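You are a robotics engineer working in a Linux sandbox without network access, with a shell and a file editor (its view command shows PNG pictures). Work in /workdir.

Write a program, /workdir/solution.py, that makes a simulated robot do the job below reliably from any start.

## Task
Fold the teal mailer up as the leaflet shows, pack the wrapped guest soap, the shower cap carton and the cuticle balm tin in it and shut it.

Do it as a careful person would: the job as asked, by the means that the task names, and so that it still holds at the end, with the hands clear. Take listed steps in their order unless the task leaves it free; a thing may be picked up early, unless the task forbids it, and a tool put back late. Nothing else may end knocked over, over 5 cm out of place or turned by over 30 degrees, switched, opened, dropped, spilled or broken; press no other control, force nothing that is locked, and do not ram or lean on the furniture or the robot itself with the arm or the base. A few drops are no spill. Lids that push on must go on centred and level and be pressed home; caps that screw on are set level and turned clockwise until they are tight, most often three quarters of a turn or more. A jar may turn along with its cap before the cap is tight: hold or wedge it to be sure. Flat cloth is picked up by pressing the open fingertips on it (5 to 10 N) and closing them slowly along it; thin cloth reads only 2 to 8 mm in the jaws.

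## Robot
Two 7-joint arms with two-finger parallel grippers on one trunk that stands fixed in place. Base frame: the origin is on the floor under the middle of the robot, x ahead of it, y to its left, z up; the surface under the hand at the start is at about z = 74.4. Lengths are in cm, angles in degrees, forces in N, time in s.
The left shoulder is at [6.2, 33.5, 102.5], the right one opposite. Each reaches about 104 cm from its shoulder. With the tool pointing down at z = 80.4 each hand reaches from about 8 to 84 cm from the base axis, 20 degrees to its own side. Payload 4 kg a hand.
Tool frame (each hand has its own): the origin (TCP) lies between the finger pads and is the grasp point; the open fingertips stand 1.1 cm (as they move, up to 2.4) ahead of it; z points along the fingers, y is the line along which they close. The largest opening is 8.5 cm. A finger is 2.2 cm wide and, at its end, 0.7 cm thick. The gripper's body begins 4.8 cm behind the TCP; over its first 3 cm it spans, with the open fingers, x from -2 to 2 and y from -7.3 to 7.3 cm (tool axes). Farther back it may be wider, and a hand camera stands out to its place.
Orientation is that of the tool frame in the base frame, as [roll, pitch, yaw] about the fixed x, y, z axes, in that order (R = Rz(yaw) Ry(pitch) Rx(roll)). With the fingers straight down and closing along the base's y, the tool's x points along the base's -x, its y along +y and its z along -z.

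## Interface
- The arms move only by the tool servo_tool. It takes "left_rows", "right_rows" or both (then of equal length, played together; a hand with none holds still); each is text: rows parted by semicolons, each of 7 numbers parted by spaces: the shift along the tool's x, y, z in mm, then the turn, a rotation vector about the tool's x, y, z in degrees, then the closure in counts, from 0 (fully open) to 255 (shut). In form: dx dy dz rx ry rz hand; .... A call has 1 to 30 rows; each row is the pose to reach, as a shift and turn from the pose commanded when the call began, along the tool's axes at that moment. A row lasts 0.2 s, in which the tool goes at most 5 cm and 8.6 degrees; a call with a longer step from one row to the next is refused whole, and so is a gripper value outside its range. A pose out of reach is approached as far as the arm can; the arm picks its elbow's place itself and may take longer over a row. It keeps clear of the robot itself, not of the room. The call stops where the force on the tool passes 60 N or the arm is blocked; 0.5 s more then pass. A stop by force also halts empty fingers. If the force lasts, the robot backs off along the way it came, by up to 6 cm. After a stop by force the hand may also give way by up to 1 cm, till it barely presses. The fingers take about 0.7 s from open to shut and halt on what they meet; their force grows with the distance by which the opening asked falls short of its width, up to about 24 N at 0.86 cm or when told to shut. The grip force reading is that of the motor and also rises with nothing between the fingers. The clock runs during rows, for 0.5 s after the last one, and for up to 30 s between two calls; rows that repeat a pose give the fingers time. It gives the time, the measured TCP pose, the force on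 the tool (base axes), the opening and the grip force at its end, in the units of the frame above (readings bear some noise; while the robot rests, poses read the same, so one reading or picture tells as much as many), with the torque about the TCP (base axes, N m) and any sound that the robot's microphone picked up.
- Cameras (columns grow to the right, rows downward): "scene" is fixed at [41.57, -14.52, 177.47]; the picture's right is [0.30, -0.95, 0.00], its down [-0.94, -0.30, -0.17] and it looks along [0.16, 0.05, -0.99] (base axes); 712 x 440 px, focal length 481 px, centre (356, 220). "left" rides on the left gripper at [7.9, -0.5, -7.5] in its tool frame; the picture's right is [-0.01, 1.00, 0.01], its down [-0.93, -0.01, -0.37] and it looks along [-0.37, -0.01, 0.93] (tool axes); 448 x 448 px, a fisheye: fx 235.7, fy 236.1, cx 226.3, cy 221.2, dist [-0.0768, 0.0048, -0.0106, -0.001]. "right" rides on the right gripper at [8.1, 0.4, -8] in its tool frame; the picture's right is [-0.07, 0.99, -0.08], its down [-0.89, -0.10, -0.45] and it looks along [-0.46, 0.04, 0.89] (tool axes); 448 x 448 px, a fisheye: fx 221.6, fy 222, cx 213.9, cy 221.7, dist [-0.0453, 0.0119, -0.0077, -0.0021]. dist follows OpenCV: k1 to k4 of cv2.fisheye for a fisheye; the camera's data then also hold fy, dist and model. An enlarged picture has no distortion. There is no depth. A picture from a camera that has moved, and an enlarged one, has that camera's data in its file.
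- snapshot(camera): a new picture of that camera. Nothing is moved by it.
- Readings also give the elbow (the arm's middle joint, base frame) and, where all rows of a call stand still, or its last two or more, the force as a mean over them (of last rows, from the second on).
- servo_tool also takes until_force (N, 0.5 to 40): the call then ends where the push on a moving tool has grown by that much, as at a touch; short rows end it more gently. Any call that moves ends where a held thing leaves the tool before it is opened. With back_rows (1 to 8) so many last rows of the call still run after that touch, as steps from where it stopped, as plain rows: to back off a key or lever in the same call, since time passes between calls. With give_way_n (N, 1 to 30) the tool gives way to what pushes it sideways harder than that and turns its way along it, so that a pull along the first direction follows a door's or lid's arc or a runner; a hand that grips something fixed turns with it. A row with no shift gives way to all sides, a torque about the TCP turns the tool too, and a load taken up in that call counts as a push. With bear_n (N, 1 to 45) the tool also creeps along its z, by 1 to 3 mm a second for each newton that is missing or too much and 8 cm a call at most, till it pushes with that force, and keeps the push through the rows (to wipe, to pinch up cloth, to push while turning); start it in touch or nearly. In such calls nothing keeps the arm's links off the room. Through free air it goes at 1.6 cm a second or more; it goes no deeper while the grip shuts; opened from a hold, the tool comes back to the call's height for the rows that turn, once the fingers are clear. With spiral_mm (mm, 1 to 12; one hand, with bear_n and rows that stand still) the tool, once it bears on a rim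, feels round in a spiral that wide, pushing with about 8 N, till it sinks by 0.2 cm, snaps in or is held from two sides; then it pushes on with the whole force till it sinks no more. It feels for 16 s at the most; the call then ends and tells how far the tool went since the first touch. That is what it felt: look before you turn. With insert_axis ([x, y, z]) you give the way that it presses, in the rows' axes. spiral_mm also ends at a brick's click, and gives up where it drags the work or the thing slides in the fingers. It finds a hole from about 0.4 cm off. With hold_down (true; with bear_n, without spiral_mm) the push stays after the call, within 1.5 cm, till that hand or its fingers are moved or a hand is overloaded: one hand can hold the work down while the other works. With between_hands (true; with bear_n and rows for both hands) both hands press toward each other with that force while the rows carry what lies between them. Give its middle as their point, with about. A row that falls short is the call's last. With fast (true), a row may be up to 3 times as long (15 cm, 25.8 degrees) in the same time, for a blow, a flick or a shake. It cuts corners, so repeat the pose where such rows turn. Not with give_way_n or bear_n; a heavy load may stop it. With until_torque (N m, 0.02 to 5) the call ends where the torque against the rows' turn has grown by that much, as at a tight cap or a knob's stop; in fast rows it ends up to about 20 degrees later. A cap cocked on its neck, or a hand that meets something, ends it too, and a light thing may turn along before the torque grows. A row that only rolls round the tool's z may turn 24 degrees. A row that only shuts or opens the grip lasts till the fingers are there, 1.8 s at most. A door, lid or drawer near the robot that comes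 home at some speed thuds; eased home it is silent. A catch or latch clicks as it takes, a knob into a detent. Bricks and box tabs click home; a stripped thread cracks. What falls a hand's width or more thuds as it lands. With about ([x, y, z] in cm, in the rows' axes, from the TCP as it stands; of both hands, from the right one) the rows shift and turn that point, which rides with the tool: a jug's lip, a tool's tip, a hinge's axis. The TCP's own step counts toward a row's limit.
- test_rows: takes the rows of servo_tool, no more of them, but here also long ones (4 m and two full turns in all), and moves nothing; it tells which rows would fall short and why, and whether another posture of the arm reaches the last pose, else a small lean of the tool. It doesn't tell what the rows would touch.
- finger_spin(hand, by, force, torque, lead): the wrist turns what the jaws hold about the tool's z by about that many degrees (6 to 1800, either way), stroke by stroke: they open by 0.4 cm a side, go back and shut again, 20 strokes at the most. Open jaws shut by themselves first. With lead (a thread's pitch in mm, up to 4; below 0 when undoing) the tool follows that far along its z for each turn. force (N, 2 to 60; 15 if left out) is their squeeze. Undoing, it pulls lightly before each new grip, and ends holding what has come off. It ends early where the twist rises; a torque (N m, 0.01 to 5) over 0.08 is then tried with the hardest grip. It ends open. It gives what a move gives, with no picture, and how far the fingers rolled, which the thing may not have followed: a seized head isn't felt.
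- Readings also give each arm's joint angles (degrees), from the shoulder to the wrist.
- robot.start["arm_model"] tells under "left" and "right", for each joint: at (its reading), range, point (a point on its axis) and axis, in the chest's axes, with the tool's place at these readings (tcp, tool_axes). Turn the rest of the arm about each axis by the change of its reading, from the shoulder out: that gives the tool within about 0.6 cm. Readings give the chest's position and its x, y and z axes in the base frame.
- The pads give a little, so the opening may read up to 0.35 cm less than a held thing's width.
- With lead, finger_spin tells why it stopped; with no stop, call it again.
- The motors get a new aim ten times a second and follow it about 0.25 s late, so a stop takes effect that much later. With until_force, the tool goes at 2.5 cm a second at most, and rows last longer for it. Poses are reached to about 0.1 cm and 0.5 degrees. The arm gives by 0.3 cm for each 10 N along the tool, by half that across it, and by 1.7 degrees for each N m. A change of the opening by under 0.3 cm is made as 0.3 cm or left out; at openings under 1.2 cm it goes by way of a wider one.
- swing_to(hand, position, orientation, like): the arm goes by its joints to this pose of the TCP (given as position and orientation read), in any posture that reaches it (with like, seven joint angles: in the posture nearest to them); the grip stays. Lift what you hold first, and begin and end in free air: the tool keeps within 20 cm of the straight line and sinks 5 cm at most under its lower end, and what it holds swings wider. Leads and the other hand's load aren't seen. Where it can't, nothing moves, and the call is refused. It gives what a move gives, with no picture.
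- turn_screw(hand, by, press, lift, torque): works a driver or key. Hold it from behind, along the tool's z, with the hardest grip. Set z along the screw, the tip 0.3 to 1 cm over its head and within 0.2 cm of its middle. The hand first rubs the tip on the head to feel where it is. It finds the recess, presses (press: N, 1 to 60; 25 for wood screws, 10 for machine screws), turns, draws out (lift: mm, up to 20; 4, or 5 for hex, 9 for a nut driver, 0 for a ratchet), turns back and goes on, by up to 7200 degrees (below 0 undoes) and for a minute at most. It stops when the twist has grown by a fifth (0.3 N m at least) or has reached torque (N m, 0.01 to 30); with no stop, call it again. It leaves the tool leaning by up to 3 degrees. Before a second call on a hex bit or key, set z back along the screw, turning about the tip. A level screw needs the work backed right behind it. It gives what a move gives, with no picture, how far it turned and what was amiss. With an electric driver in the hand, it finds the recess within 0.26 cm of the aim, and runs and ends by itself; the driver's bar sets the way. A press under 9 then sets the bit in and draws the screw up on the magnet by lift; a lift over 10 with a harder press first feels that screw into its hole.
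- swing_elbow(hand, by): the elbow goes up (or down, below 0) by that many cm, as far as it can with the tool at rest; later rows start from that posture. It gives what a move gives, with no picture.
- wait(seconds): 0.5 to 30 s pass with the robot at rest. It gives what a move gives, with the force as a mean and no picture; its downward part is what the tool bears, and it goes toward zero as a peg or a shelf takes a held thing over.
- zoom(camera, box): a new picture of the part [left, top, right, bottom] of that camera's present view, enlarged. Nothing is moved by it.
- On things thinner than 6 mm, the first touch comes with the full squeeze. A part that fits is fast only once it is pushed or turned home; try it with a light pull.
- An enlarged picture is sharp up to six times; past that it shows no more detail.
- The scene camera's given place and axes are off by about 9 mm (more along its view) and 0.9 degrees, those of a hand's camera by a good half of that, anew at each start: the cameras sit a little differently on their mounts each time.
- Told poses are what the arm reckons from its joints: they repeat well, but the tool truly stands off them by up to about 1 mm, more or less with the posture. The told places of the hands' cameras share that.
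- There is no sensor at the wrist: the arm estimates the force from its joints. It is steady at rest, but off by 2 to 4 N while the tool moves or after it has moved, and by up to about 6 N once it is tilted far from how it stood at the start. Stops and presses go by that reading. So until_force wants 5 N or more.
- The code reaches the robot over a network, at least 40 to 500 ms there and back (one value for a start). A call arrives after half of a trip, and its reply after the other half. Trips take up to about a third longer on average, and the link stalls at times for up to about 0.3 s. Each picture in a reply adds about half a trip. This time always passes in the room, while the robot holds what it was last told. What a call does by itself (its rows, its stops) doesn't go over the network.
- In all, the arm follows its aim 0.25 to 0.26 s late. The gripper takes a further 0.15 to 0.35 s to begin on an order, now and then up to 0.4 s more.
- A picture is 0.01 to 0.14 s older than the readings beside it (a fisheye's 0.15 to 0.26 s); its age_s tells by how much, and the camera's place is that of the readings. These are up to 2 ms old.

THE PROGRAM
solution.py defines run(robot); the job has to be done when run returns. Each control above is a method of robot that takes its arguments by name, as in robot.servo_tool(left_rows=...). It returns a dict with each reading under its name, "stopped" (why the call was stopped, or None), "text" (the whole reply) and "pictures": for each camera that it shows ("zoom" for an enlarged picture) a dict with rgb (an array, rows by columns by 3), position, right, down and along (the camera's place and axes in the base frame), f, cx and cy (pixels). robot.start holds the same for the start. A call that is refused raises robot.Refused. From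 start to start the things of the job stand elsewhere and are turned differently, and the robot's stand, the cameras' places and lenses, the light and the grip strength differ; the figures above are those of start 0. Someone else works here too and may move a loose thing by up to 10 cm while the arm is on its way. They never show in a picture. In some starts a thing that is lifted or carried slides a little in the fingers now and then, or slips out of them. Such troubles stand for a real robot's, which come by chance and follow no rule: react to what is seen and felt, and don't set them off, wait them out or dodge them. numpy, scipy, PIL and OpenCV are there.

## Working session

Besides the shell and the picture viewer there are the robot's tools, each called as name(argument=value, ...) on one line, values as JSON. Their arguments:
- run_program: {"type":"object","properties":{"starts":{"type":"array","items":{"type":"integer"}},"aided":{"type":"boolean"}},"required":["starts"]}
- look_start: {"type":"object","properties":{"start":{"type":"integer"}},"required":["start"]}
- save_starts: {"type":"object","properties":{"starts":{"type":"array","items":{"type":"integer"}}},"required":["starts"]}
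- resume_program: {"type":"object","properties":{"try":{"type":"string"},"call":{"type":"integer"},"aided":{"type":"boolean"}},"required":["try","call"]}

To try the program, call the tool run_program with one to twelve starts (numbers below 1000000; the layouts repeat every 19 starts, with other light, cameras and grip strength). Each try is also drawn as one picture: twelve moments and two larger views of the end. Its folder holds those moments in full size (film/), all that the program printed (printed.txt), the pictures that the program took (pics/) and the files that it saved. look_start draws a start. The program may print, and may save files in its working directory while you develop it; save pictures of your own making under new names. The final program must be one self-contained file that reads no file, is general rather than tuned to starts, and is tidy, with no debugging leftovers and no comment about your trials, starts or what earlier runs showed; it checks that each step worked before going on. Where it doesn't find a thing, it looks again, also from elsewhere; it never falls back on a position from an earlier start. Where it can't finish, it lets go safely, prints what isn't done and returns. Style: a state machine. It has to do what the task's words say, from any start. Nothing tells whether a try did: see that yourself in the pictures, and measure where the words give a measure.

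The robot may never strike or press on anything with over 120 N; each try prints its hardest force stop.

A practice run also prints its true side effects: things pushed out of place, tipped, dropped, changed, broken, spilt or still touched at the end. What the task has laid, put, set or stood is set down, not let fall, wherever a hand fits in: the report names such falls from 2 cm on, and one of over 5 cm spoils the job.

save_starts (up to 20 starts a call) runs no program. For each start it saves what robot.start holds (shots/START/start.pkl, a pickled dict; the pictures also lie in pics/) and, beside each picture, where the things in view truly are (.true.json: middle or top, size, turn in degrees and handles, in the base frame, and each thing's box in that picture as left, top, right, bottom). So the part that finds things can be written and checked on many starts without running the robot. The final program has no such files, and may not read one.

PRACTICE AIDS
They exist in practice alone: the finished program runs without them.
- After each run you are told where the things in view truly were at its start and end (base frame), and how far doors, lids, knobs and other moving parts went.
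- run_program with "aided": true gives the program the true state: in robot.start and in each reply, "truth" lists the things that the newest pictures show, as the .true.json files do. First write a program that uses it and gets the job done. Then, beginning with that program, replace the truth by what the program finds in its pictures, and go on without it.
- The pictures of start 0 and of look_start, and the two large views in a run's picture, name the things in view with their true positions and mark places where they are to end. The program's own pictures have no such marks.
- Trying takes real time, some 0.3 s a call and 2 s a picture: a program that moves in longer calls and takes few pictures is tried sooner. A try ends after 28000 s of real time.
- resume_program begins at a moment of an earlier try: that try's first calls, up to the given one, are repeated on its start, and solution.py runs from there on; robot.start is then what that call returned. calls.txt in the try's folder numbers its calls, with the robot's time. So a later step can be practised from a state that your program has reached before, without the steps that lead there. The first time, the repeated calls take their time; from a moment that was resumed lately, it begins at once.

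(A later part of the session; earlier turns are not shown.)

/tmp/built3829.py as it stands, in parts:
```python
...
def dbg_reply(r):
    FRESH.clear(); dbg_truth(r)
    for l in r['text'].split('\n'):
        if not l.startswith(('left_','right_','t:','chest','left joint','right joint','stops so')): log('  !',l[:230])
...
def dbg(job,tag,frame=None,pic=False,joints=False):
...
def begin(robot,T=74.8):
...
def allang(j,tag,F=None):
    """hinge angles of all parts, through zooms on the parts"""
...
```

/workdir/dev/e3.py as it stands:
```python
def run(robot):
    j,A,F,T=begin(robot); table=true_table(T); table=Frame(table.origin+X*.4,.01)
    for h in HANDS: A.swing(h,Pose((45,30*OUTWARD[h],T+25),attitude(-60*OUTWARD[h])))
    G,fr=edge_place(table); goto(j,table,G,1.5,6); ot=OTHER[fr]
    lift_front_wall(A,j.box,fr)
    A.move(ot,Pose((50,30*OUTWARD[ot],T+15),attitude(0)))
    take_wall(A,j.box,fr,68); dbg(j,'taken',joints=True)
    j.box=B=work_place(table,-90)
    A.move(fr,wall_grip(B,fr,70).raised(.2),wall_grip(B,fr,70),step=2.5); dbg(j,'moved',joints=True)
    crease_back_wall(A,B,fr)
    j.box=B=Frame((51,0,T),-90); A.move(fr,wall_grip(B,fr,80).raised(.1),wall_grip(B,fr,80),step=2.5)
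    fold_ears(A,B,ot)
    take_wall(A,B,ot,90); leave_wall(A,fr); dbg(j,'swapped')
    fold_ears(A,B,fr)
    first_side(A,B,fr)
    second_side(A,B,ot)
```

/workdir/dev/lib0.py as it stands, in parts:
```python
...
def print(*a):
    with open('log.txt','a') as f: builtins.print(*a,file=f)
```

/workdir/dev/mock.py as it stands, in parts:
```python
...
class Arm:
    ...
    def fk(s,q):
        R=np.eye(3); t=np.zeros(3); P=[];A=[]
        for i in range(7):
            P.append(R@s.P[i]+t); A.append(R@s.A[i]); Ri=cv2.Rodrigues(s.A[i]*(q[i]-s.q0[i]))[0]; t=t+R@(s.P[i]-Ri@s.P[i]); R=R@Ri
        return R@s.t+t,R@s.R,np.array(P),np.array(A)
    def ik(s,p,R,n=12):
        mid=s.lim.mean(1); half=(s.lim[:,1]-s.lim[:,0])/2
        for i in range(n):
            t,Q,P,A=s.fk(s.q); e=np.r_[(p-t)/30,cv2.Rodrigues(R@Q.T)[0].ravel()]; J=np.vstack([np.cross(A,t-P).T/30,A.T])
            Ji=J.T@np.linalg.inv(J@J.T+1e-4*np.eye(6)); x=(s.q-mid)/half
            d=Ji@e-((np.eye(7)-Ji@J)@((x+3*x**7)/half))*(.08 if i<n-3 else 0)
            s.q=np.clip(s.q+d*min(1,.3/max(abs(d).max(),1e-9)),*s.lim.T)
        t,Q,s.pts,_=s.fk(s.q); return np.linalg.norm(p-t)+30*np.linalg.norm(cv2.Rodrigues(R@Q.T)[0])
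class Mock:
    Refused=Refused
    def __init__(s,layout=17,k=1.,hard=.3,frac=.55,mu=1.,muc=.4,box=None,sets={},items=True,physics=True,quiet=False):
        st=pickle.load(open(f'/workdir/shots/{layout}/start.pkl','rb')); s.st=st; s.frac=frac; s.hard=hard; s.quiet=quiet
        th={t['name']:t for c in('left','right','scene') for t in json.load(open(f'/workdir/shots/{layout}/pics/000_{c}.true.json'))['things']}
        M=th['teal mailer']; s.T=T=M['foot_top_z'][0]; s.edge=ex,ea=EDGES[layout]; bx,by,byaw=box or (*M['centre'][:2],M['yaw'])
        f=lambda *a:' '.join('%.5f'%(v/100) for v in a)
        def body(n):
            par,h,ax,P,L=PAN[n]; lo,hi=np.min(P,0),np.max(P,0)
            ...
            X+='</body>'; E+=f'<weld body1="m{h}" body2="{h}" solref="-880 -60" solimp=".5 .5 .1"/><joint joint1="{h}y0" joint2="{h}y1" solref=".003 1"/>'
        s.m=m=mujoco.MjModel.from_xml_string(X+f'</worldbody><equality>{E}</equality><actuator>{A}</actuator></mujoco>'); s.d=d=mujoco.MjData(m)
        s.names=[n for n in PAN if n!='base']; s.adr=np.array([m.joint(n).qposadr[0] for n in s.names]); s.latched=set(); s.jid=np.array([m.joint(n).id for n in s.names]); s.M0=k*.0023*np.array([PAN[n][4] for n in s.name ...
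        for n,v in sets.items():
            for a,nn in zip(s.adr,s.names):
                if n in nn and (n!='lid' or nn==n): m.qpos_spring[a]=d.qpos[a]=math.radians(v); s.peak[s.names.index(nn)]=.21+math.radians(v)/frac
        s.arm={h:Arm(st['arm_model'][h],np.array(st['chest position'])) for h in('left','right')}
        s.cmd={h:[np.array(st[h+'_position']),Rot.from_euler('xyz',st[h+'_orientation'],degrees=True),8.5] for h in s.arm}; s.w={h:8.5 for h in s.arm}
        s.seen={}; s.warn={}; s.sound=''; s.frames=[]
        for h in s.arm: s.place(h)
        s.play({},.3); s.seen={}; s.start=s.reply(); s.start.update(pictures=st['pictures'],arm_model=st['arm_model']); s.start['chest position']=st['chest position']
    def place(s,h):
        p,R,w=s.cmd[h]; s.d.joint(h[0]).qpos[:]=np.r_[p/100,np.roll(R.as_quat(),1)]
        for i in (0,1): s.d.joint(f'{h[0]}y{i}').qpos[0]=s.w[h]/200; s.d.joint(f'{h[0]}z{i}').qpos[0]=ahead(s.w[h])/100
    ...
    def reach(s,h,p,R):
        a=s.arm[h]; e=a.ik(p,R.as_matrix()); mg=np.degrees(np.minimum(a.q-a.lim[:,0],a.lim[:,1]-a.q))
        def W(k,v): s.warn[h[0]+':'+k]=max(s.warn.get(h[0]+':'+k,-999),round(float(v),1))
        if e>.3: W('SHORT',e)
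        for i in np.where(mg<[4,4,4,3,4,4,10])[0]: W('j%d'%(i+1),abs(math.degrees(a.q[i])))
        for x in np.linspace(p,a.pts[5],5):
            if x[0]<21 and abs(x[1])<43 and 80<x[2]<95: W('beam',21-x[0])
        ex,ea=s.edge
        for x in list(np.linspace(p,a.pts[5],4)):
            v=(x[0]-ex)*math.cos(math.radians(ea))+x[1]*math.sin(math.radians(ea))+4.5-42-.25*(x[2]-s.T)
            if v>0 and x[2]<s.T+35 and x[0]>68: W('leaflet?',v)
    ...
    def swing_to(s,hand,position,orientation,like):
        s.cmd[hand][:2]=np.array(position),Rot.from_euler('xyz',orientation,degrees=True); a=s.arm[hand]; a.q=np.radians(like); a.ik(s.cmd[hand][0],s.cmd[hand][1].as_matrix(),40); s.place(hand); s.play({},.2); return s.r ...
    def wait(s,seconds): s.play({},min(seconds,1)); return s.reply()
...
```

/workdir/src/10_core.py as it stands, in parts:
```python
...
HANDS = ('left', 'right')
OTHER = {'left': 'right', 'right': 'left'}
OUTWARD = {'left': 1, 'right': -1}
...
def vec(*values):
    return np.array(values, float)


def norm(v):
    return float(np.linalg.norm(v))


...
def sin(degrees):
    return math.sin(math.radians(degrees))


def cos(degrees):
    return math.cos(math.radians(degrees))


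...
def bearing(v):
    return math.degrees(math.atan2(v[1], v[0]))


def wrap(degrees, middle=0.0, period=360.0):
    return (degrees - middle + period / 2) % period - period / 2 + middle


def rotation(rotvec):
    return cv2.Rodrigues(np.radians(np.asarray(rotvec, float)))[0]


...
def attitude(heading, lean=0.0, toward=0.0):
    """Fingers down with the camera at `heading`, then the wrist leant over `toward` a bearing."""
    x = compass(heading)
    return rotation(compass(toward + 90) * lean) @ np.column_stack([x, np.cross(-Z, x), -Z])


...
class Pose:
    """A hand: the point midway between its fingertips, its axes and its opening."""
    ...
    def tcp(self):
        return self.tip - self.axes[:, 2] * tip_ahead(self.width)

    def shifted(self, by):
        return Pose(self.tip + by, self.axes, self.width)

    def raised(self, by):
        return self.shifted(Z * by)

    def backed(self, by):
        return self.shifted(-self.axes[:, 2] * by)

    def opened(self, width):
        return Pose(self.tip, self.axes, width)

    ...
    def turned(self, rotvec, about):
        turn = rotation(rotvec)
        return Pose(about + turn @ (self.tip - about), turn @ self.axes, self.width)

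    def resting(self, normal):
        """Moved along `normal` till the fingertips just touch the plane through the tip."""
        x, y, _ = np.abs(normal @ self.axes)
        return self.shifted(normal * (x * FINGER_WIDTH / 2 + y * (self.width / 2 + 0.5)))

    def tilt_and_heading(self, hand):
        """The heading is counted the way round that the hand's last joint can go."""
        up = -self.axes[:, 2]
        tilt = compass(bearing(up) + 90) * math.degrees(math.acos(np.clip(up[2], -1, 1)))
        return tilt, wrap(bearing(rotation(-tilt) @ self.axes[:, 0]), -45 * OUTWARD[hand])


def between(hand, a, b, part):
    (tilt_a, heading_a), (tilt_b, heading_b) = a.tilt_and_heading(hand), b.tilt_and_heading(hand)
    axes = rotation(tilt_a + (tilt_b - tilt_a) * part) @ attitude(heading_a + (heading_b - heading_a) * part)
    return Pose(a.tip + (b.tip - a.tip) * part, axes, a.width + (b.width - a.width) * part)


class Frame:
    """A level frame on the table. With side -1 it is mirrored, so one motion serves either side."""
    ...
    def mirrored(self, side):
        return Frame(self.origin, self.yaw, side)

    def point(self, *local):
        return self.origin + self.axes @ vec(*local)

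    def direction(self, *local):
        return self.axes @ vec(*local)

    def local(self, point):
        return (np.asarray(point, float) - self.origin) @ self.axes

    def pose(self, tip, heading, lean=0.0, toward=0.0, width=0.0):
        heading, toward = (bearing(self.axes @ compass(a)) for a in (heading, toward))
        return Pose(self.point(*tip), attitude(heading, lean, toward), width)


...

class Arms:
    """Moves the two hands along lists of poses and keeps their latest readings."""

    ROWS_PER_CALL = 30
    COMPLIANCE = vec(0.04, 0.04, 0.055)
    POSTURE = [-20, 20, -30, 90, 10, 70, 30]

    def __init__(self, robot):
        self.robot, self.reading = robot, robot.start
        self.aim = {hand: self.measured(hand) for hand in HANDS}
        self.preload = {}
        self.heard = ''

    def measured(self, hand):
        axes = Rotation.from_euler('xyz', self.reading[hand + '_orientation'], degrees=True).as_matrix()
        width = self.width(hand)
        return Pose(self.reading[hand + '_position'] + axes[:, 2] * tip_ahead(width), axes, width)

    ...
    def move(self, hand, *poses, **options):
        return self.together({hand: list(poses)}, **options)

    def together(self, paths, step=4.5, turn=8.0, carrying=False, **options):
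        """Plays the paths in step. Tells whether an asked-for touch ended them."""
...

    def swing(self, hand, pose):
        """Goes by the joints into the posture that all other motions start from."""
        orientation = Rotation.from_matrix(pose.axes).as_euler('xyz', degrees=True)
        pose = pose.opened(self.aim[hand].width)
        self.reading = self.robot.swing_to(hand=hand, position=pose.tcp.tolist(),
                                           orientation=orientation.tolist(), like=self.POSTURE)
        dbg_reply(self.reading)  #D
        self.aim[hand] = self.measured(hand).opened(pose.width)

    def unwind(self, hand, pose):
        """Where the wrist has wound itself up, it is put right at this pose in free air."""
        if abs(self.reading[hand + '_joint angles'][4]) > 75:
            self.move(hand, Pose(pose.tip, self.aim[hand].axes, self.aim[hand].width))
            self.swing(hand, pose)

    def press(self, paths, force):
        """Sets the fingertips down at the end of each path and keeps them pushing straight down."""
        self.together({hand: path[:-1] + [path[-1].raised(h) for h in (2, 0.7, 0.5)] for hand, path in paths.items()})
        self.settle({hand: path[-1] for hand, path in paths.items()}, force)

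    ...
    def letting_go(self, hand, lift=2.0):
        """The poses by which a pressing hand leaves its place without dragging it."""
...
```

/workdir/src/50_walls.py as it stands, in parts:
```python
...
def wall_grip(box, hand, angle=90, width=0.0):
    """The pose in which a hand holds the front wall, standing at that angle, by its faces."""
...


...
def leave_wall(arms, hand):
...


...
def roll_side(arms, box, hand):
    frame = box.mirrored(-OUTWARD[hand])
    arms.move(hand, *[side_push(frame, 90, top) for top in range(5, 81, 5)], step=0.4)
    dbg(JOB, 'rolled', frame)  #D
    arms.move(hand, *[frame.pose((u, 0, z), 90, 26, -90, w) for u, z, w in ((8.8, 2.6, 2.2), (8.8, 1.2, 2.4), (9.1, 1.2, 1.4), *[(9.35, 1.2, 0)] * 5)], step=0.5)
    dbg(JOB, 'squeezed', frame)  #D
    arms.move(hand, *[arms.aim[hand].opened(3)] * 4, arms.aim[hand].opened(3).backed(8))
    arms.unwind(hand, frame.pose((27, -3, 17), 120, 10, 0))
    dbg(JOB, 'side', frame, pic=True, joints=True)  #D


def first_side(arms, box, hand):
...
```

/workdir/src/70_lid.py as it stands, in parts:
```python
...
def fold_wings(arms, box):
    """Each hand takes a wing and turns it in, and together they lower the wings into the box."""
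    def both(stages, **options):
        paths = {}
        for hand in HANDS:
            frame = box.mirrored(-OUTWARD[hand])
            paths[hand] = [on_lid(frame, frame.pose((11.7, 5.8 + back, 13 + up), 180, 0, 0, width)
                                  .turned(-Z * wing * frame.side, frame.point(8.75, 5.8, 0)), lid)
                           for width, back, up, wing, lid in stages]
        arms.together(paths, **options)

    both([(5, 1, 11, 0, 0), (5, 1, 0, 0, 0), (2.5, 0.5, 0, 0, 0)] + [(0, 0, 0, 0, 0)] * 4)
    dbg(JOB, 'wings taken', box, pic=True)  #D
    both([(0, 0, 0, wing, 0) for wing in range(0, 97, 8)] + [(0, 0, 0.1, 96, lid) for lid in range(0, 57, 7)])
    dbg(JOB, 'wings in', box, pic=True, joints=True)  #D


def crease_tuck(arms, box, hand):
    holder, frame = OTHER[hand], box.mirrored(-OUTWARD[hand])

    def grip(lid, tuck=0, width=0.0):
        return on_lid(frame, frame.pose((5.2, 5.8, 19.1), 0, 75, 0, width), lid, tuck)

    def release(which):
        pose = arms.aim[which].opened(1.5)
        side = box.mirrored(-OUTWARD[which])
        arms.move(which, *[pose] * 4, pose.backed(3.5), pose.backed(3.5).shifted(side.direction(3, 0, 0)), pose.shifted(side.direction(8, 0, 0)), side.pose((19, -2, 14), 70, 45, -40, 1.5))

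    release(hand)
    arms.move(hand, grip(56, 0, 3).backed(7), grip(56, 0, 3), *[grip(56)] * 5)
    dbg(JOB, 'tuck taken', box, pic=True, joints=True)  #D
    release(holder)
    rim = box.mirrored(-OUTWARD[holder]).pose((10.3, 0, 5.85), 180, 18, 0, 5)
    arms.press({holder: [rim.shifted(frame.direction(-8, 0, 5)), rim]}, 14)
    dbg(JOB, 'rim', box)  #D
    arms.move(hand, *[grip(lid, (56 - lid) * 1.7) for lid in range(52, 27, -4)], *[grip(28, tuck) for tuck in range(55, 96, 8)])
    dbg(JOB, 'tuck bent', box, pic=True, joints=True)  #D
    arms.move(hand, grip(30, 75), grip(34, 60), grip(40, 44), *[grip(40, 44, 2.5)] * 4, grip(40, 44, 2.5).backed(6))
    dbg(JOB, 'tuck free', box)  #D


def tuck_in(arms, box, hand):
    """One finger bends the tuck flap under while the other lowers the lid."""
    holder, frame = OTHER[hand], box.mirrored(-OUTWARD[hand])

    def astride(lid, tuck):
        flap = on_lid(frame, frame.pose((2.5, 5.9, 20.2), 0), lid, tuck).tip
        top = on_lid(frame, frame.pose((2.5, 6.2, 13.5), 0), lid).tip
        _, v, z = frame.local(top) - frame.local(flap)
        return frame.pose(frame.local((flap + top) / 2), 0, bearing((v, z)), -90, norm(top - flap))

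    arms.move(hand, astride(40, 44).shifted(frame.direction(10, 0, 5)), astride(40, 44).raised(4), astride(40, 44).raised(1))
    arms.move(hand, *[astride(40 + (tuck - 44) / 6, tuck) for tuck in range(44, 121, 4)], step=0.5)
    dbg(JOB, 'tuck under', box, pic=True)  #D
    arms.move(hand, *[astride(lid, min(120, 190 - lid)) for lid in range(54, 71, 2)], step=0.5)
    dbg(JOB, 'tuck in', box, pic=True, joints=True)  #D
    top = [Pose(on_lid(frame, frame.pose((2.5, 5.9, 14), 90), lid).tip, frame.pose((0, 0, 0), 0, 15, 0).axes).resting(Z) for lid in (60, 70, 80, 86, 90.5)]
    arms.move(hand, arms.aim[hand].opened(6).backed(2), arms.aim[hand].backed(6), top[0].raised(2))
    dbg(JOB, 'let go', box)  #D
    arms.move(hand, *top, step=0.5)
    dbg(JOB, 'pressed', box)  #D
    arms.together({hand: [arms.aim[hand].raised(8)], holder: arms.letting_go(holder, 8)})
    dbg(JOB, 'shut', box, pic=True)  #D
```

```bash
cd /workdir && python3 - <<'E'
s=open('dev/mock.py').read()
i=s.index("    def ik(s,p,R,n=12):"); j=s.index("class Mock:")
s=s[:i]+'''    def ik(s,p,R,n=8,like=None):
        for i in range(n):
            t,Q,P,A=s.fk(s.q); e=np.r_[(p-t)/30,cv2.Rodrigues(R@Q.T)[0].ravel()]; J=np.vstack([np.cross(A,t-P).T/30,A.T])
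            if like is None and abs(e).max()<2e-4: break
            for _ in range(2):
                Ji=J.T@np.linalg.inv(J@J.T+1e-4*np.eye(6)); d=Ji@e
                out=(s.q+d<s.lim[:,0])|(s.q+d>s.lim[:,1])
                if not out.any() or like is not None: break
                J=J*~(out&(np.minimum(s.q-s.lim[:,0],s.lim[:,1]-s.q)<1e-3))
            if like is not None and i<n-4: d+=.5*(np.eye(7)-Ji@J)@(like-s.q)
            s.q=np.clip(s.q+d*min(1,.15/max(abs(d).max(),1e-9)),*s.lim.T)
        t,Q,s.pts,_=s.fk(s.q); s.line=np.vstack([np.linspace(a,b,8) for a,b in((s.pts[1],s.pts[3]),(s.pts[3],s.pts[5]),(s.pts[5],t-Q[:,2]*18))])
        return np.linalg.norm(p-t)+30*np.linalg.norm(cv2.Rodrigues(R@Q.T)[0])
'''+s[j:]
s=s.replace("a.ik(s.cmd[hand][0],s.cmd[hand][1].as_matrix(),40); s.place(hand)","e=a.ik(s.cmd[hand][0],s.cmd[hand][1].as_matrix(),60,np.radians(like)); s.reach(hand,*s.cmd[hand][:2]); s.track.append((hand,'swing',*s.cmd[hand][:2])); s.place(hand)")
s=s.replace("        a=s.arm[h]; e=a.ik(p,R.as_matrix()); mg=","        a=s.arm[h]; q0=a.q.copy(); e=a.ik(p,R.as_matrix(),14); s.track.append((h,'row',p,R)); mg=")
s=s.replace("        if e>.3: W('SHORT',e)\n","""        if e>.3: W('SHORT',e)
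        if abs(a.q-q0).max()>.8: W('spin',math.degrees(abs(a.q-q0).max()))
        if all(hasattr(b,'line') for b in s.arm.values()):
            gap=np.linalg.norm(s.arm['left'].line[:,None]-s.arm['right'].line,axis=2).min()
            if gap<14: W('armgap',14-gap)
        if a.line[:,2].min()<s.T+7: W('low',s.T+7-a.line[:,2].min())
""")
s=s.replace("s.sound=''; s.frames=[]","s.sound=''; s.frames=[]; s.track=[]")
open('dev/mock.py','w').write(s)
s=open('dev/M').read()
s=s.replace("    if r.quiet==2:","    r.track.append((None,t.split('#')[0],0,0))\n    if r.quiet==2:")
s+="import pickle; pickle.dump(r.track,open('/tmp/track.pkl','wb'))\n"
open('dev/M','w').write(s)
E
cat > dev/K <<'E'
#!/usr/bin/env python3
"""replays the last replica track kinematically for several start postures; one line per stretch between swings"""
import sys,pickle,os; os.environ['OMP_NUM_THREADS']='1'; sys.path.insert(0,'/workdir/dev')
import mock,numpy as np
st=pickle.load(open('/workdir/shots/17/start.pkl','rb')); tr=pickle.load(open('/tmp/track.pkl','rb'))
LIKES={'up':[0,20,0,95,0,70,40],'mid':[-30,20,-45,97,14,70,42],'out':[-40,35,-70,97,35,70,50],'far':[-42,55,-95,97,55,70,50]}
res={}
for name,like in LIKES.items():
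    arm={h:mock.Arm(st['arm_model'][h],np.array(st['chest position'])) for h in('left','right')}; cur={}; n=0
    for h,k,p,R in tr:
        if h is None:
            for c in cur.values():
                if c['n']>3: c['tags'].append(k.strip()); c['n']=0
            continue
        a=arm[h]
        if k=='swing':
            a.q=np.radians(like); a.ik(p,R.as_matrix(),60,np.radians(like)); n+=1
            cur[h]=res.setdefault((n,h),{})[name]=dict(tags=[],n=0,spin=0,mg=999,mj=0,ey=99,eY=0,ez=999,e=0); continue
        if h not in cur: continue
        q0=a.q.copy(); e=a.ik(p,R.as_matrix(),14); c=cur[h]; c['n']+=1
        mg=np.degrees(np.minimum(a.q-a.lim[:,0],a.lim[:,1]-a.q)); mg[3]=999
        if mg.min()<c['mg']: c['mg'],c['mj']=mg.min(),mg.argmin()+1
        y=a.pts[3][1]*(1 if h=='left' else -1)
        c.update(spin=max(c['spin'],np.degrees(abs(a.q-q0).max())),ey=min(c['ey'],y),eY=max(c['eY'],y),ez=min(c['ez'],a.pts[3][2]),e=max(c['e'],e))
for (n,h),r in res.items():
    t=r['up']['tags']
    if not t: continue
    print(h[0],t[0],'..',t[-1],' | '.join('%s sp%.0f j%d:%.0f y%.0f-%.0f z%.0f%s'%(k,c['spin'],c['mj'],c['mg'],c['ey'],c['eY'],c['ez'],' E%.1f'%c['e'] if c['e']>.3 else '') for k,c in r.items()))
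E
chmod +x dev/K
cat > dev/e6.py <<'E'
def run(robot):
    j,A,F,T=begin(robot); B=F
    for h in HANDS: A.swing(h,Pose((45,30*OUTWARD[h],T+25),attitude(-60*OUTWARD[h])))
    dbg(j,'s')
    fold_wings(A,B); crease_tuck(A,B,'right'); tuck_in(A,B,'right')
E
time dev/M e6.py "quiet=2,items=0,box=(55,0,-90),sets={'ear':89,' wall':90,'front wall':86,'back wall':86}" | dev/F; dev/K
```

```text
wings in  WARN {'r:armgap': 13.7, 'l:armgap': 9.6}
tuck taken  WARN {'r:armgap': 13.7, 'r:j4': 145.0}
rim  WARN {'l:j4': 145.0}
tuck under  WARN {'r:j7': 175.0, 'r:SHORT': 44.8, 'r:spin': 97.2, 'r:j6': 117.0}
tuck in  WARN {'r:j7': 175.0}
let go  WARN {'r:j7': 174.8}
l wings taken .. shut up sp17 j5:27 y-3-33 z124 | mid sp44 j6:26 y-8-40 z110 | out sp31 j7:0 y14-54 z126 | far sp21 j7:0 y17-54 z122
r wings taken .. shut up sp97 j7:0 y-3-43 z100 E44.8 | mid sp97 j7:0 y-8-43 z100 E44.8 | out sp97 j7:0 y-3-70 z86 E44.8 | far sp97 j7:0 y-3-70 z86 E44.8
real	0m9.021s
user	0m8.944s
sys	0m0.060s
```

```bash
cd /workdir && python3 - <<'E'
s=open('src/70_lid.py').read()
s=s.replace("for lid in range(0, 57, 7)","for lid in range(0, 50, 7)")
s=s.replace("frame.pose((5.2, 5.8, 19.1), 0, 75, 0, width)","frame.pose((5.6, 5.8, 19.5), 180, 80, 0, width)")
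s=s.replace("grip(56, 0, 3).backed(7), grip(56, 0, 3), *[grip(56)] * 5)","grip(49, 0, 3).backed(7), grip(49, 0, 3), *[grip(49)] * 5)")
s=s.replace("""    arms.move(hand, *[grip(lid, (56 - lid) * 1.7) for lid in range(52, 27, -4)], *[grip(28, tuck) for tuck in range(55, 96, 8)])""",
"""    arms.move(hand, grip(56), grip(63), *[grip(lid, (70 - lid) * 1.7) for lid in range(70, 41, -4)], *[grip(42, tuck) for tuck in range(55, 96, 8)])""")
s=s.replace("grip(30, 75), grip(34, 60), grip(40, 44), *[grip(40, 44, 2.5)] * 4, grip(40, 44, 2.5).backed(6))","grip(43, 75), grip(44, 60), grip(45, 44), *[grip(45, 44, 2.5)] * 4, grip(45, 44, 2.5).backed(6))")
s=s.replace("astride(40, 44)","astride(44, 44)").replace("astride(40 + (tuck - 44) / 6, tuck)","astride(44 + (tuck - 44) / 9, tuck)")
s=s.replace("side.pose((19, -2, 14), 70, 45, -40, 1.5)","side.pose((19, -2, 14), 100, 45, -40, 1.5)")
open('src/70_lid.py','w').write(s)
s=open('src/10_core.py').read()
s=s.replace("POSTURE = [-20, 20, -30, 90, 10, 70, 30]","POSTURE = [-40, 35, -70, 97, 35, 70, 50]")
open('src/10_core.py','w').write(s)
E
N=8 dev/M e6.py "quiet=1,items=0,box=(56,0,-90),sets={'ear':89,' wall':90,'front wall':86,'back wall':86}" | dev/F; dev/K
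```

```text
s |M[ 0. -0. 0.1] 0 0 bw=85 fw=86
wings taken |M[-0. 0.2 0.1] 0 0 bw=90 fw=87  >> l.pad0/llw:24 l.pad1/llw:24 r.pad0/rlw:24 r.pad1/rlw:24
wings in |M[0. 0.4 0.1] -0 0 bw=92 fw=87 llw=96 l=47 rlw=96  >> l.pad0/llw:30 l.pad1/llw:30 r.pad0/rlw:30 r.pad1/rlw:33 WARN {'l:j7': 167.6, 'r:j7': 167.6}
tuck taken |M[0. 0.4 0.1] 0 0 bw=92 fw=87 llw=96 l=47 rlw=88  >> l.pad0/llw:27 l.pad1/llw:27 r.pad0/rlw:1 r.pad0/tf:24 r.pad1/tf:24 WARN {'r:j7': 175.0, 'r:j5': 175.0}
rim |M[0. 0.3 0.1] 0 0 bw=92 fw=87 llw=88 l=47 rlw=88  >> l.pad0/lwt:7 l.pad1/llw:1 l.pad1/lwt:7 r.pad0/tf:24 r.pad1/tf:24 WARN {'l:j7': 175.0, 'l:j5': 175.0}
tuck bent |M[0. 0.3 0.1] 0 0 bw=91 fw=87 llw=89 l=42 rlw=87 tf=94  >> l.pad0/lwt:6 l.pad1/lwt:7 r.pad0/tf:24 r.pad1/tf:24 WARN {'r:j5': 175.0}
tuck free |M[0.1 0.3 0.1] 0 0 bw=92 fw=87 llw=89 l=43 rlw=87 tf=46  >> l.pad0/lwt:6 l.pad1/lwt:7 r.pad0/tf:24 r.pad1/tf:24 WARN {'r:j5': 172.2}
tuck under |M[0.1 0.4 0.1] 0 0 bw=83 fw=87 llw=89 l=61 rlw=88 tf=104  >> l.pad0/lwt:6 l.pad1/lwt:6 r.pad0/tf:2 r.pad1/lid:1 WARN {'r:j7': 175.0, 'r:j6': 117.0, 'r:SHORT': 43.7, 'r:spin': 77.5}
tuck in |M[0.2 0.4 0.1] 0 0 bw=83 fw=87 llw=89 l=77 rlw=88 tf=103  >> l.pad0/lwt:6 l.pad1/lwt:6 lbe/lwt:2 r.pad0/tf:2 WARN {'r:j7': 175.0}
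let go |M[0.2 0.4 0.1] 0 0 bw=84 fw=83 llw=89 l=77 rlw=88 tf=88  >> l.pad0/low:9 l.pad0/lwt:6 l.pad1/low:8 l.pad1/lwt:11 r.pad0/tf:1 WARN {'r:j7': 174.8}
pressed |M[0.2 0.4 0.1] 0 0 bw=85 fw=84 llw=88 l=95 rlw=88 tf=83  >> l.pad0/low:5 l.pad1/low:5 lfe/lwt:2 r.pad0/lid:2
shut |M[0.3 0.3 0.1] 0 0 bw=85 fw=83 llw=88 l=95 rlw=88 tf=83  >> l.pad0/low:4 l.pad1/low:5 WARN {'l:j5': 175.0}
l wings taken .. shut up sp19 j6:28 y1-33 z130 | mid sp37 j6:24 y-5-40 z120 | out sp32 j7:0 y16-54 z125 | far sp21 j5:0 y22-54 z122
r wings taken .. shut up sp77 j7:0 y-5-41 z99 E43.7 | mid sp77 j6:0 y-5-40 z99 E43.7 | out sp77 j7:0 y-5-69 z87 E43.7 | far sp77 j7:0 y-5-69 z87 E43.7
```

```bash
cd /workdir && python3 - <<'E'
s=open('src/10_core.py').read()
i=s.index("    def swing(self, hand, pose):"); j=s.index("    def press(self")
s=s[:i]+'''    def swing(self, hand, pose, posture):
        orientation = Rotation.from_matrix(pose.axes).as_euler('xyz', degrees=True)
        pose = pose.opened(self.aim[hand].width)
        self.reading = self.robot.swing_to(hand=hand, position=pose.tcp.tolist(),
                                           orientation=orientation.tolist(), like=posture)
        dbg_reply(self.reading)  #D
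        self.aim[hand] = self.measured(hand).opened(pose.width)

    def park(self, hand, posture=ELBOW_UP):
        """Takes the hand aside and gives its arm a fresh posture, as elbow and wrist wander with use."""
        spot = vec(46, 34 * OUTWARD[hand], 98)
        tilt, heading = self.aim[hand].tilt_and_heading(hand)
        self.move(hand, Pose(spot, rotation(tilt * 0.3) @ attitude(heading), self.aim[hand].width))
        self.swing(hand, Pose(spot, attitude(-45 * OUTWARD[hand])), posture)

'''+s[j:]
s=s.replace("    POSTURE = [-40, 35, -70, 97, 35, 70, 50]\n","")
s=s.replace("class Arms:","ELBOW_UP, ELBOW_OUT = [0, 20, 0, 95, 0, 70, 40], [-40, 35, -70, 97, 35, 70, 50]\n\n\nclass Arms:")
open('src/10_core.py','w').write(s)
s=open('src/70_lid.py').read()
s=s.replace(", side.pose((19, -2, 14), 100, 45, -40, 1.5))",")\n        dbg(JOB, 'released', box)  #D\n        arms.park(which)")
s=s.replace("    dbg(JOB, 'tuck free', box)  #D\n","    dbg(JOB, 'tuck free', box)  #D\n    arms.park(hand, ELBOW_OUT)\n")
open('src/70_lid.py','w').write(s)
s=open('src/50_walls.py').read()
s=s.replace("    arms.unwind(hand, frame.pose((27, -3, 17), 120, 10, 0))\n    dbg(JOB, 'side', frame, pic=True, joints=True)  #D\n","    dbg(JOB, 'side', frame, pic=True, joints=True)  #D\n    arms.park(hand)\n")
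open('src/50_walls.py','w').write(s)
s=open('dev/K').read()
s=s.replace("'mid':[-30,20,-45,97,14,70,42],","'mid':[-20,20,-30,97,14,70,42],").replace(",'far':[-42,55,-95,97,55,70,50]",",'in':[20,22,30,97,-14,70,42]")
open('dev/K','w').write(s)
E
sed -i 's/A.swing(h,Pose((45,30\*OUTWARD\[h\],T+25),attitude(-60\*OUTWARD\[h\])))/A.swing(h,Pose((46,34*OUTWARD[h],98),attitude(-45*OUTWARD[h])),ELBOW_OUT)/' dev/e6.py dev/e3.py
N=8 dev/M e6.py "quiet=1,items=0,box=(56,0,-90),sets={'ear':89,' wall':90,'front wall':86,'back wall':86}" | dev/F|tail -6; dev/K
```

```text
tuck free |M[0.1 0.3 0.1] 0 0 bw=92 fw=87 llw=89 l=43 rlw=87 tf=46  >> l.pad0/lwt:6 l.pad1/lwt:7 r.pad0/tf:24 r.pad1/tf:24 WARN {'r:SHORT': 7.4, 'r:low': 3.5, 'r:j2': 126.0, 'r:j7': 175.0}
tuck under |M[0.1 0.4 0.1] 0 0 bw=83 fw=87 llw=89 l=61 rlw=88 tf=104  >> l.pad0/lwt:6 l.pad1/lwt:6 r.pad0/tf:2 r.pad1/lid:1
tuck in |M[0.1 0.4 0.1] 0 0 bw=83 fw=87 llw=89 l=77 rlw=88 tf=103  >> l.pad0/lwt:6 l.pad1/lwt:6 r.pad0/tf:2 WARN {'r:j7': 175.0}
let go |M[0.2 0.4 0.1] 0 0 bw=84 fw=83 llw=89 l=77 rlw=88 tf=88  >> l.pad0/low:6 l.pad0/lwt:6 l.pad1/lwt:11 r.pad0/tf:1 WARN {'r:j7': 174.8}
pressed |M[0.2 0.4 0.1] 0 0 bw=85 fw=84 llw=88 l=95 rlw=88 tf=83  >> l.pad0/low:11 l.pad1/low:8 l.pad1/lwt:8 lfe/lwt:2 r.pad0/lid:2
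shut |M[0.3 0.3 0.1] 0 0 bw=85 fw=83 llw=88 l=95 rlw=88 tf=83  >> l.pad0/low:4 l.pad1/low:5
l wings taken .. released up sp49 j6:28 y1-34 z130 | mid sp64 j6:26 y-2-38 z124 | out sp62 j7:0 y16-46 z125 | in sp55 j6:28 y5-31 z131
r wings taken .. released up sp49 j6:28 y1-34 z130 | mid sp64 j6:26 y-2-38 z124 | out sp62 j7:0 y16-46 z125 | in sp55 j6:28 y5-31 z131
r tuck taken .. tuck free up sp112 j7:0 y35-72 z78 E9.2 | mid sp112 j7:0 y39-72 z78 E9.2 | out sp112 j2:0 y45-72 z78 E9.2 | in sp112 j7:0 y30-72 z78 E9.2
l rim .. shut up sp6 j6:51 y32-36 z132 | mid sp6 j6:51 y38-43 z130 | out sp6 j6:46 y44-50 z124 | in sp7 j6:50 y25-29 z133
r tuck under .. shut up sp13 j6:10 y2-33 z123 | mid sp18 j6:12 y2-38 z124 | out sp20 j7:0 y2-45 z123 | in sp14 j6:5 y3-29 z121
```

```bash
cd /workdir && cat > dev/KK <<'E'
#!/usr/bin/env python3
import sys,pickle,os; sys.path.insert(0,'/workdir/dev')
import mock,numpy as np
st=pickle.load(open('/workdir/shots/17/start.pkl','rb')); tr=pickle.load(open('/tmp/track.pkl','rb'))
H,N,like,every=sys.argv[1],int(sys.argv[2]),eval(sys.argv[3]),int(sys.argv[4]); a=mock.Arm(st['arm_model'][H],np.array(st['chest position'])); n=i=0
for h,k,p,R in tr:
    if h==H and k=='swing':
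        n+=1; a.q=np.radians(like); a.ik(p,R.as_matrix(),60,np.radians(like))
    elif n==N and h is None: print(k)
    elif n==N and h==H:
        a.ik(p,R.as_matrix(),14); i+=1
        if i%every==0: print(*np.round(np.degrees(a.q)).astype(int),'|',*np.round(a.pts[3]).astype(int))
E
chmod +x dev/KK; dev/KK right 2 "[0,20,0,95,0,70,40]" 6 | head -16
```

```text
-24 22 -12 104 -31 61 106 | 20 -40 142
-40 44 -30 111 -53 56 167 | 28 -52 133
-48 90 -70 110 -24 23 175 | 33 -65 103
tuck taken 
released 
rim 
-50 96 -72 111 -13 20 175 | 32 -66 99
-53 109 -79 112 19 20 175 | 29 -66 89
-53 124 -94 107 48 32 175 | 26 -62 79
-51 126 -98 112 69 31 175 | 27 -61 78
tuck bent 
-52 126 -96 108 54 33 175 | 26 -61 78
-53 119 -91 110 48 28 156 | 27 -63 82
tuck free 
-67 92 -95 112 42 45 143 | 21 -72 102
-41 24 -56 96 21 72 25 | 18 -45 141
```

```bash
cd /workdir && python3 - <<'E'
s=open('src/10_core.py').read()
s=s.replace("""    axes = rotation(tilt_a + (tilt_b - tilt_a) * part) @ attitude(heading_a + (heading_b - heading_a) * part)
""","""    turn = heading_b - heading_a
    turn = wrap(turn) if abs(turn) > 260 else turn
    axes = rotation(tilt_a + (tilt_b - tilt_a) * part) @ attitude(heading_a + turn * part)
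""")
s=s.replace("""        self.move(hand, Pose(spot, rotation(tilt * 0.3)""","""        heading += 0.5 * OUTWARD[hand] * self.reading[hand + '_joint angles'][6]
        self.move(hand, Pose(spot, rotation(tilt * 0.3)""")
open('src/10_core.py','w').write(s)
s=open('src/70_lid.py').read()
s=s.replace("19.5), 180, 80, 0, width)","19.5), 0, 80, 0, width)")
s=s.replace("arms.move(hand, grip(49, 0, 3).backed(7),","arms.move(hand, frame.pose((20, -5, 20), 20, 40, 0, 3), grip(49, 0, 3).backed(7),")
open('src/70_lid.py','w').write(s)
E
N=8 dev/M e6.py "quiet=2,items=0,box=(56,0,-90),sets={'ear':89,' wall':90,'front wall':86,'back wall':86}" | dev/F; dev/K;  dev/KK right 3 "[-40,35,-70,97,35,70,50]" 10;  dev/KK right 1 "[-40,35,-70,97,35,70,50]" 6
```

```text
wings in  WARN {'l:j7': 167.5, 'r:j7': 167.5}
released  WARN {'r:j7': 175.0}
released  WARN {'l:j7': 175.0}
tuck in  WARN {'r:j7': 175.0}
let go  WARN {'r:j7': 174.8}
l wings taken .. released up sp39 j6:28 y1-36 z130 | mid sp28 j5:21 y-2-38 z124 | out sp32 j7:0 y16-46 z125 | in sp35 j6:28 y5-33 z131
r wings taken .. released up sp39 j6:28 y1-36 z130 | mid sp28 j5:21 y-2-38 z124 | out sp32 j7:0 y16-46 z125 | in sp35 j6:28 y5-33 z131
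r tuck taken .. tuck free up sp60 j6:37 y34-50 z112 | mid sp59 j2:34 y39-63 z101 | out sp57 j2:9 y46-70 z84 | in sp60 j6:13 y28-39 z114
l rim .. shut up sp6 j6:51 y32-36 z132 | mid sp6 j6:51 y38-43 z130 | out sp6 j6:46 y44-50 z124 | in sp7 j6:50 y25-29 z133
r tuck under .. shut up sp13 j6:10 y2-33 z123 | mid sp18 j6:12 y2-38 z124 | out sp20 j7:0 y2-45 z123 | in sp14 j6:5 y3-29 z121
-7 37 -35 76 16 84 -57 | 31 -37 136
19 57 -18 42 4 102 -121 | 39 -22 126
23 48 -17 65 9 74 -127 | 35 -21 131
34 36 -6 93 24 39 -146 | 27 -20 137
tuck under 
75 41 40 115 36 6 -175 | 14 -6 134
tuck in 
13 41 -19 81 -1 53 -116 | 33 -27 135
let go 
13 43 -19 86 -1 46 -116 | 34 -27 133
pressed 
shut 
s 
-4 49 -59 57 40 91 42 | 37 -36 130
-2 57 -57 63 46 81 43 | 41 -35 126
wings taken 
-2 56 -56 64 44 80 35 | 41 -35 126
0 54 -51 66 40 77 11 | 40 -34 128
2 51 -46 68 36 75 -12 | 39 -33 129
5 50 -41 68 31 73 -34 | 38 -31 130
8 44 -36 79 32 61 -55 | 35 -30 133
43 38 -5 127 121 43 -167 | 25 -16 135
wings in 
42 33 -5 134 122 43 -169 | 23 -18 138
released 
34 18 14 135 130 12 -127 | 17 -26 142
68 10 74 120 162 -38 -97 | 10 -26 144
```

```bash
cd /workdir && cat > src/70_lid.py <<'E'


# ------------------------------------------------------------------- the lid

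def on_lid(frame, tip, posture, lid, tuck=0.0, wing=0.0):
    """A pose that is given from the hinge of the upright lid, carried along as its creases fold."""
    hinge = vec(0, 6.3, 5.9)
    axis = frame.direction(frame.side, 0, 0)
    pose = frame.pose(hinge + tip, *posture).turned(-Z * wing * frame.side, frame.point(*hinge + X * 8.75))
    return pose.turned(axis * tuck, frame.point(*hinge + Z * 10.97)).turned(axis * lid, frame.point(*hinge))


def fold_wings(arms, box):
    """Each hand takes a wing and turns it in, and together they lower the wings into the box."""
    def both(stages):
        arms.together({hand: [on_lid(box.mirrored(-OUTWARD[hand]), (11.7, 0, 7.1 + up), (180, 0, 0, width), lid, wing=wing)
                              for width, up, wing, lid in stages] for hand in HANDS})

    both([(5, 9, 0, -2), (5, 0, 0, -3), (2.5, 0, 0, -3)] + [(0, 0, 0, -3)] * 4)
    dbg(JOB, 'wings taken', box, pic=True)  #D
    both([(0, 0, wing, 0) for wing in range(0, 99, 7)] + [(0, 0, 98, lid) for lid in range(3, 46, 7)])
    dbg(JOB, 'wings in', box, pic=True, joints=True)  #D


def leave_wing(arms, box, hand):
    pose, outward = arms.aim[hand].opened(1.5), box.direction(-OUTWARD[hand], 0, 0)
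    arms.move(hand, *[pose] * 4, pose.backed(3.5), pose.backed(3.5).shifted(outward * 3), pose.shifted(outward * 8))
    dbg(JOB, 'released', box)  #D
    arms.park(hand)


def crease_tuck(arms, box, hand):
    holder, frame = OTHER[hand], box.mirrored(-OUTWARD[hand])

    def grip(lid, tuck=0, width=0.0):
        return on_lid(frame, (5.6, 0, 13.6), (0, 80, 0, width), lid, tuck)

    leave_wing(arms, box, hand)
    arms.move(hand, frame.pose((20, -5, 20), 20, 40, 0, 3), grip(45, 0, 3).backed(7), grip(45, 0, 3), *[grip(45)] * 5)
    dbg(JOB, 'tuck taken', box, pic=True, joints=True)  #D
    leave_wing(arms, box, holder)
    rim = box.mirrored(-OUTWARD[holder]).pose((10.1, 0, 5.85), 180, 18, 0, 5)
    arms.press({holder: [rim.shifted(frame.direction(-8, 0, 5)), rim]}, 12)
    dbg(JOB, 'rim', box)  #D
    arms.move(hand, grip(54), grip(62), *[grip(lid, (70 - lid) * 1.7) for lid in range(70, 41, -4)], *[grip(42, tuck) for tuck in range(55, 96, 8)])
    dbg(JOB, 'tuck bent', box, pic=True, joints=True)  #D
    arms.move(hand, grip(44, 75), grip(46, 60), grip(48, 44), *[grip(48, 44, 2.5)] * 4, grip(48, 44, 2.5).backed(6))
    dbg(JOB, 'tuck free', box, pic=True)  #D
    arms.park(hand)


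def tuck_in(arms, box, hand):
    """One finger bends the tuck flap under while the other lowers the lid."""
    holder, frame = OTHER[hand], box.mirrored(-OUTWARD[hand])

    def astride(lid, tuck):
        flap = frame.local(on_lid(frame, (2.5, 0.1, 14.3), [0], lid, tuck).tip)
        span = frame.local(on_lid(frame, (2.5, 0.4, 6.3), [0], lid).tip) - flap
        lean = max(0, bearing(span[1:]))
        return frame.pose(flap + vec(0, cos(lean), sin(lean)) * norm(span) / 2, 0, lean, -90, norm(span))

    arms.move(hand, astride(46, 44).shifted(frame.direction(12, 0, 5)), astride(46, 44).raised(4), astride(46, 44).raised(1))
    arms.move(hand, *[astride(46 + (tuck - 44) / 11, tuck) for tuck in range(44, 121, 4)], step=0.5)
    dbg(JOB, 'tuck under', box, pic=True)  #D
    arms.move(hand, *[astride(lid, min(120, 188 - lid)) for lid in range(54, 71, 2)], step=0.5)
    dbg(JOB, 'tuck in', box, pic=True, joints=True)  #D
    top = [Pose(on_lid(frame, (2.5, 0.1, 8.5), [0], lid).tip, frame.pose((0, 0, 0), 0, 15, 0).axes).resting(Z) for lid in (60, 70, 80, 86, 90.5)]
    arms.move(hand, arms.aim[hand].opened(6.5).backed(2), arms.aim[hand].backed(6), top[0].raised(2))
    dbg(JOB, 'let go', box, pic=True)  #D
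    arms.move(hand, *top, step=0.5)
    dbg(JOB, 'pressed', box, pic=True)  #D
    arms.together({hand: [arms.aim[hand].raised(8)], holder: arms.letting_go(holder, 8)})
    dbg(JOB, 'shut', box, pic=True)  #D
E
N=8 dev/M e6.py "quiet=1,items=0,box=(57,0,-90),sets={'ear':89,' wall':90,'front wall':86,'back wall':86}" | dev/F | cut -c1-200; dev/K | cut -c1-100
cat > dev/e7.py <<'E'
def run(robot):
    j,A,F,T=begin(robot); j.box=B=Frame((57,0,T),-90)
    A.move('right',wall_grip(B,'right',86).raised(.1),wall_grip(B,'right',86),step=2.5)
    leave_wall(A,'right')
    for h in HANDS: A.park(h,ELBOW_OUT)
    allang(j,'ready')
    fold_wings(A,B); crease_tuck(A,B,'right'); tuck_in(A,B,'right')
    for h in HANDS: A.park(h)
    allang(j,'end')
E
dev/B e7.py; sed -n 74,80p runs/031_start17/calls.txt
```

```text
s |M[ 0. -0. 0.1] 0 0 bw=85 fw=86
wings taken |M[-0. 0.2 0.1] -0 0 bw=85 fw=87 l=2  >> l.pad0/llw:24 l.pad1/llw:24 r.pad0/rlw:24 r.pad1/rlw:24
wings in |M[0. 0.9 0.1] -0 0 bw=92 fw=87 llw=98 l=43 rlw=98  >> l.pad0/llw:30 l.pad1/llw:28 r.pad0/rlw:28 r.pad1/rlw:30
released |M[0.1 1. 0.2] 1 1 bw=92 fw=87 llw=97 l=43 rlw=88  >> l.pad0/llw:29 l.pad1/llw:31 r.pad0/rlw:3 WARN {'r:j7': 170.5}
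tuck taken |M[0. 1. 0.1] 0 0 bw=92 fw=87 llw=97 l=44 rlw=88  >> l.pad0/llw:32 l.pad1/llw:33 r.pad0/tf:24 r.pad1/tf:24
released |M[0. 0.9 0.1] 0 0 bw=92 fw=87 llw=88 l=43 rlw=88  >> l.pad1/llw:1 r.pad0/tf:24 r.pad1/tf:24 WARN {'l:j7': 170.5}
rim |M[0. 0.9 0.1] 0 0 bw=92 fw=87 llw=88 l=43 rlw=88  >> l.pad0/lwt:6 l.pad1/lwt:6 r.pad0/tf:24 r.pad1/tf:24
tuck bent |M[0.1 0.9 0.1] 0 0 bw=92 fw=87 llw=88 l=41 rlw=87 tf=94  >> l.pad0/lwt:5 l.pad1/lwt:6 r.pad0/tf:24 r.pad1/tf:24
tuck free |M[0.1 0.9 0.1] 0 0 bw=92 fw=87 llw=89 l=46 rlw=88 tf=46  >> l.pad0/lwt:5 l.pad1/lwt:6 r.pad0/tf:24 r.pad1/tf:24
tuck under |M[0.1 1. 0.1] 0 0 bw=83 fw=87 llw=89 l=62 rlw=88 tf=102  >> l.pad0/lwt:5 l.pad1/lwt:6 r.pad0/tf:2 r.pad1/lid:2
tuck in |M[0.1 1. 0.1] 0 0 bw=83 fw=87 llw=89 l=77 rlw=88 tf=99  >> l.pad0/lwt:5 l.pad1/lwt:5 r.pad0/tf:2
let go |M[0.1 1. 0.1] 0 0 bw=83 fw=83 llw=89 l=77 rlw=88 tf=88  >> l.pad0/lwt:5 l.pad1/lwt:5 lfe/lwt:4 r.pad0/tf:1
pressed |M[0.2 1. 0.1] 0 0 bw=85 fw=84 llw=88 l=95 rlw=88 tf=83  >> fw/tf:2 l.pad0/lwt:5 l.pad1/lwt:5 lfe/lwt:2 r.pad0/lid:2
shut |M[0.2 1. 0.1] 0 0 bw=85 fw=83 llw=88 l=95 rlw=88 tf=83  >> l.pad0/lwt:4 l.pad1/lwt:5
l wings taken .. released up sp35 j6:26 y4-37 z129 | mid sp26 j5:12 y2-39 z127 | out sp32 j7:4 y17-4
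r wings taken .. released up sp35 j6:26 y4-37 z129 | mid sp26 j5:12 y2-39 z127 | out sp32 j7:4 y17-4
r tuck taken .. tuck free up sp58 j6:36 y33-50 z112 | mid sp57 j2:34 y39-63 z101 | out sp55 j2:9 y46
l rim .. shut up sp6 j6:51 y31-36 z132 | mid sp5 j6:51 y38-43 z130 | out sp6 j6:46 y44-50 z124 | in 
r tuck under .. shut up sp12 j6:42 y9-33 z131 | mid sp13 j7:31 y12-38 z132 | out sp14 j7:11 y16-45 z
74 192.8 s servo_tool
75 195.2 s servo_tool
76 197.0 s servo_tool
77 204.3 s swing_to
78 204.4 s zoom
79 205.7 s servo_tool
80 208.0 s servo_tool
```

resume_program(try="031_start17", call=78, aided=true)

```text
start 17: the program ran to its end; ended at 322 s after 47 calls; force stops 0; side effects: none; picture: runs/033_start17/film.png
truly, at the start (base frame, cm): teal mailer middle [51.9, 2.8, 74.9], turned -97.0 degrees; wrapped guest soap middle [64.2, -23.4, 75.7], turned -145.0 degrees; teal mailer inside top [52.3, 2.8, 75.0], turned -97.0 degrees; shower cap carton middle [40.5, -25.9, 75.7], turned -27.0 degrees; cuticle balm tin middle [47.4, 33.3, 75.6], turned -134.0 degrees; teal mailer right inner wall middle [49.7, -15.8, 74.9], turned to 0.0 degrees (shut 90.0, open 0.0); teal mailer right wall top middle [50.1, -12.7, 74.9], turned to 0.0 degrees (shut 90.0, open 0.0); teal mailer right outer wall middle [50.4, -9.6, 74.9], turned to -0.0 degrees (shut 90.0, open 0.0); teal mailer left front ear middle [45.1, 15.5, 74.9], turned to -0.0 degrees (shut 90.0, open 0.0); teal mailer right back ear middle [58.8, -9.9, 74.9], turned to 0.0 degrees (shut 90.0, open 0.0); teal mailer right front ear middle [42.3, -7.9, 74.9], turned to -0.0 degrees (shut 90.0, open 0.0); teal mailer left outer wall middle [53.4, 15.2, 74.9], turned to -0.0 degrees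 (shut 90.0, open 0.0); teal mailer left wall top middle [53.8, 18.3, 74.9], turned to 0.0 degrees (shut 90.0, open 0.0); teal mailer front wall middle [43.5, 3.8, 74.9], turned to 0.0 degrees (shut 90.0, open 0.0); teal mailer left inner wall middle [54.2, 21.4, 74.9], turned to 0.0 degrees (shut 90.0, open 0.0); teal mailer right lid wing middle [67.6, -10.1, 74.9], turned to 0.0 degrees (shut 90.0, open 0.0)
truly, at the end (base frame, cm): teal mailer middle [58.9, -0.5, 74.9], turned -83.0 degrees; wrapped guest soap middle [64.2, -23.4, 75.7], turned -145.0 degrees; shower cap carton middle [40.5, -25.9, 75.7], turned -27.0 degrees; cuticle balm tin middle [44.5, 36.0, 75.6], turned -167.0 degrees; teal mailer left wall top middle [57.7, 8.8, 80.8], turned to 80.7 degrees (shut 90.0, open 0.0); teal mailer left lid wing middle [57.6, 8.2, 81.4], turned to 88.2 degrees (shut 90.0, open 0.0); teal mailer right lid wing middle [59.9, -9.3, 81.4], turned to 88.2 degrees (shut 90.0, open 0.0); teal mailer right wall top middle [60.1, -9.8, 80.8], turned to 81.0 degrees (shut 90.0, open 0.0); teal mailer right front ear middle [56.7, -10.2, 77.9], turned to 89.6 degrees (shut 90.0, open 0.0); teal mailer left front ear middle [54.3, 8.3, 77.9], turned to 89.8 degrees (shut 90.0, open 0.0); teal mailer left outer wall middle [57.7, 9.0, 77.8], turned to 89.6 degrees (shut 90.0, open 0.0); teal mailer left inner wall middle [57.7, 8.5, 78.0], turned to 98.5 degrees (shut 90.0, open 0.0); teal mailer right outer wall middle [60.2, -10.0, 77.8], turned to 89.5 degrees (shut 90.0, open 0.0); teal mailer right inner wall middle [60.1, -9.5, 78.0], turned to 98.2 degrees (shut 90.0, open 0.0); teal mailer tuck flap middle [52.5, -1.3, 85.8], turned to 28.6 degrees (shut 90.0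, open 0.0); teal mailer left back ear middle [60.9, 9.2, 77.8], turned to 89.5 degrees (shut 90.0, open 0.0)
truly, parts that move: teal mailer right inner wall turns from 90 (shut) to 0 (open) degrees: 0 at the start, 0 to 105.1 on the way, 98.2 at the end; teal mailer right wall top turns from 90 (shut) to 0 (open) degrees: 0 at the start, 0 to 81 on the way, 81 at the end; teal mailer right outer wall turns from 90 (shut) to 0 (open) degrees: -0 at the start, -0 to 89.7 on the way, 89.5 at the end; teal mailer left front ear turns from 90 (shut) to 0 (open) degrees: -0 at the start, -0 to 90 on the way, 89.8 at the end; teal mailer right back ear turns from 90 (shut) to 0 (open) degrees: 0 at the start, 0 to 89.9 on the way, 89.5 at the end; teal mailer right front ear turns from 90 (shut) to 0 (open) degrees: -0 at the start, -0 to 89.9 on the way, 89.6 at the end; teal mailer left outer wall turns from 90 (shut) to 0 (open) degrees: -0 at the start, -0 to 90.2 on the way, 89.6 at the end; teal mailer left wall top turns from 90 (shut) to 0 (open) degrees: 0 at the start, 0 to 94.3 on the way, 80.7 at the end
```

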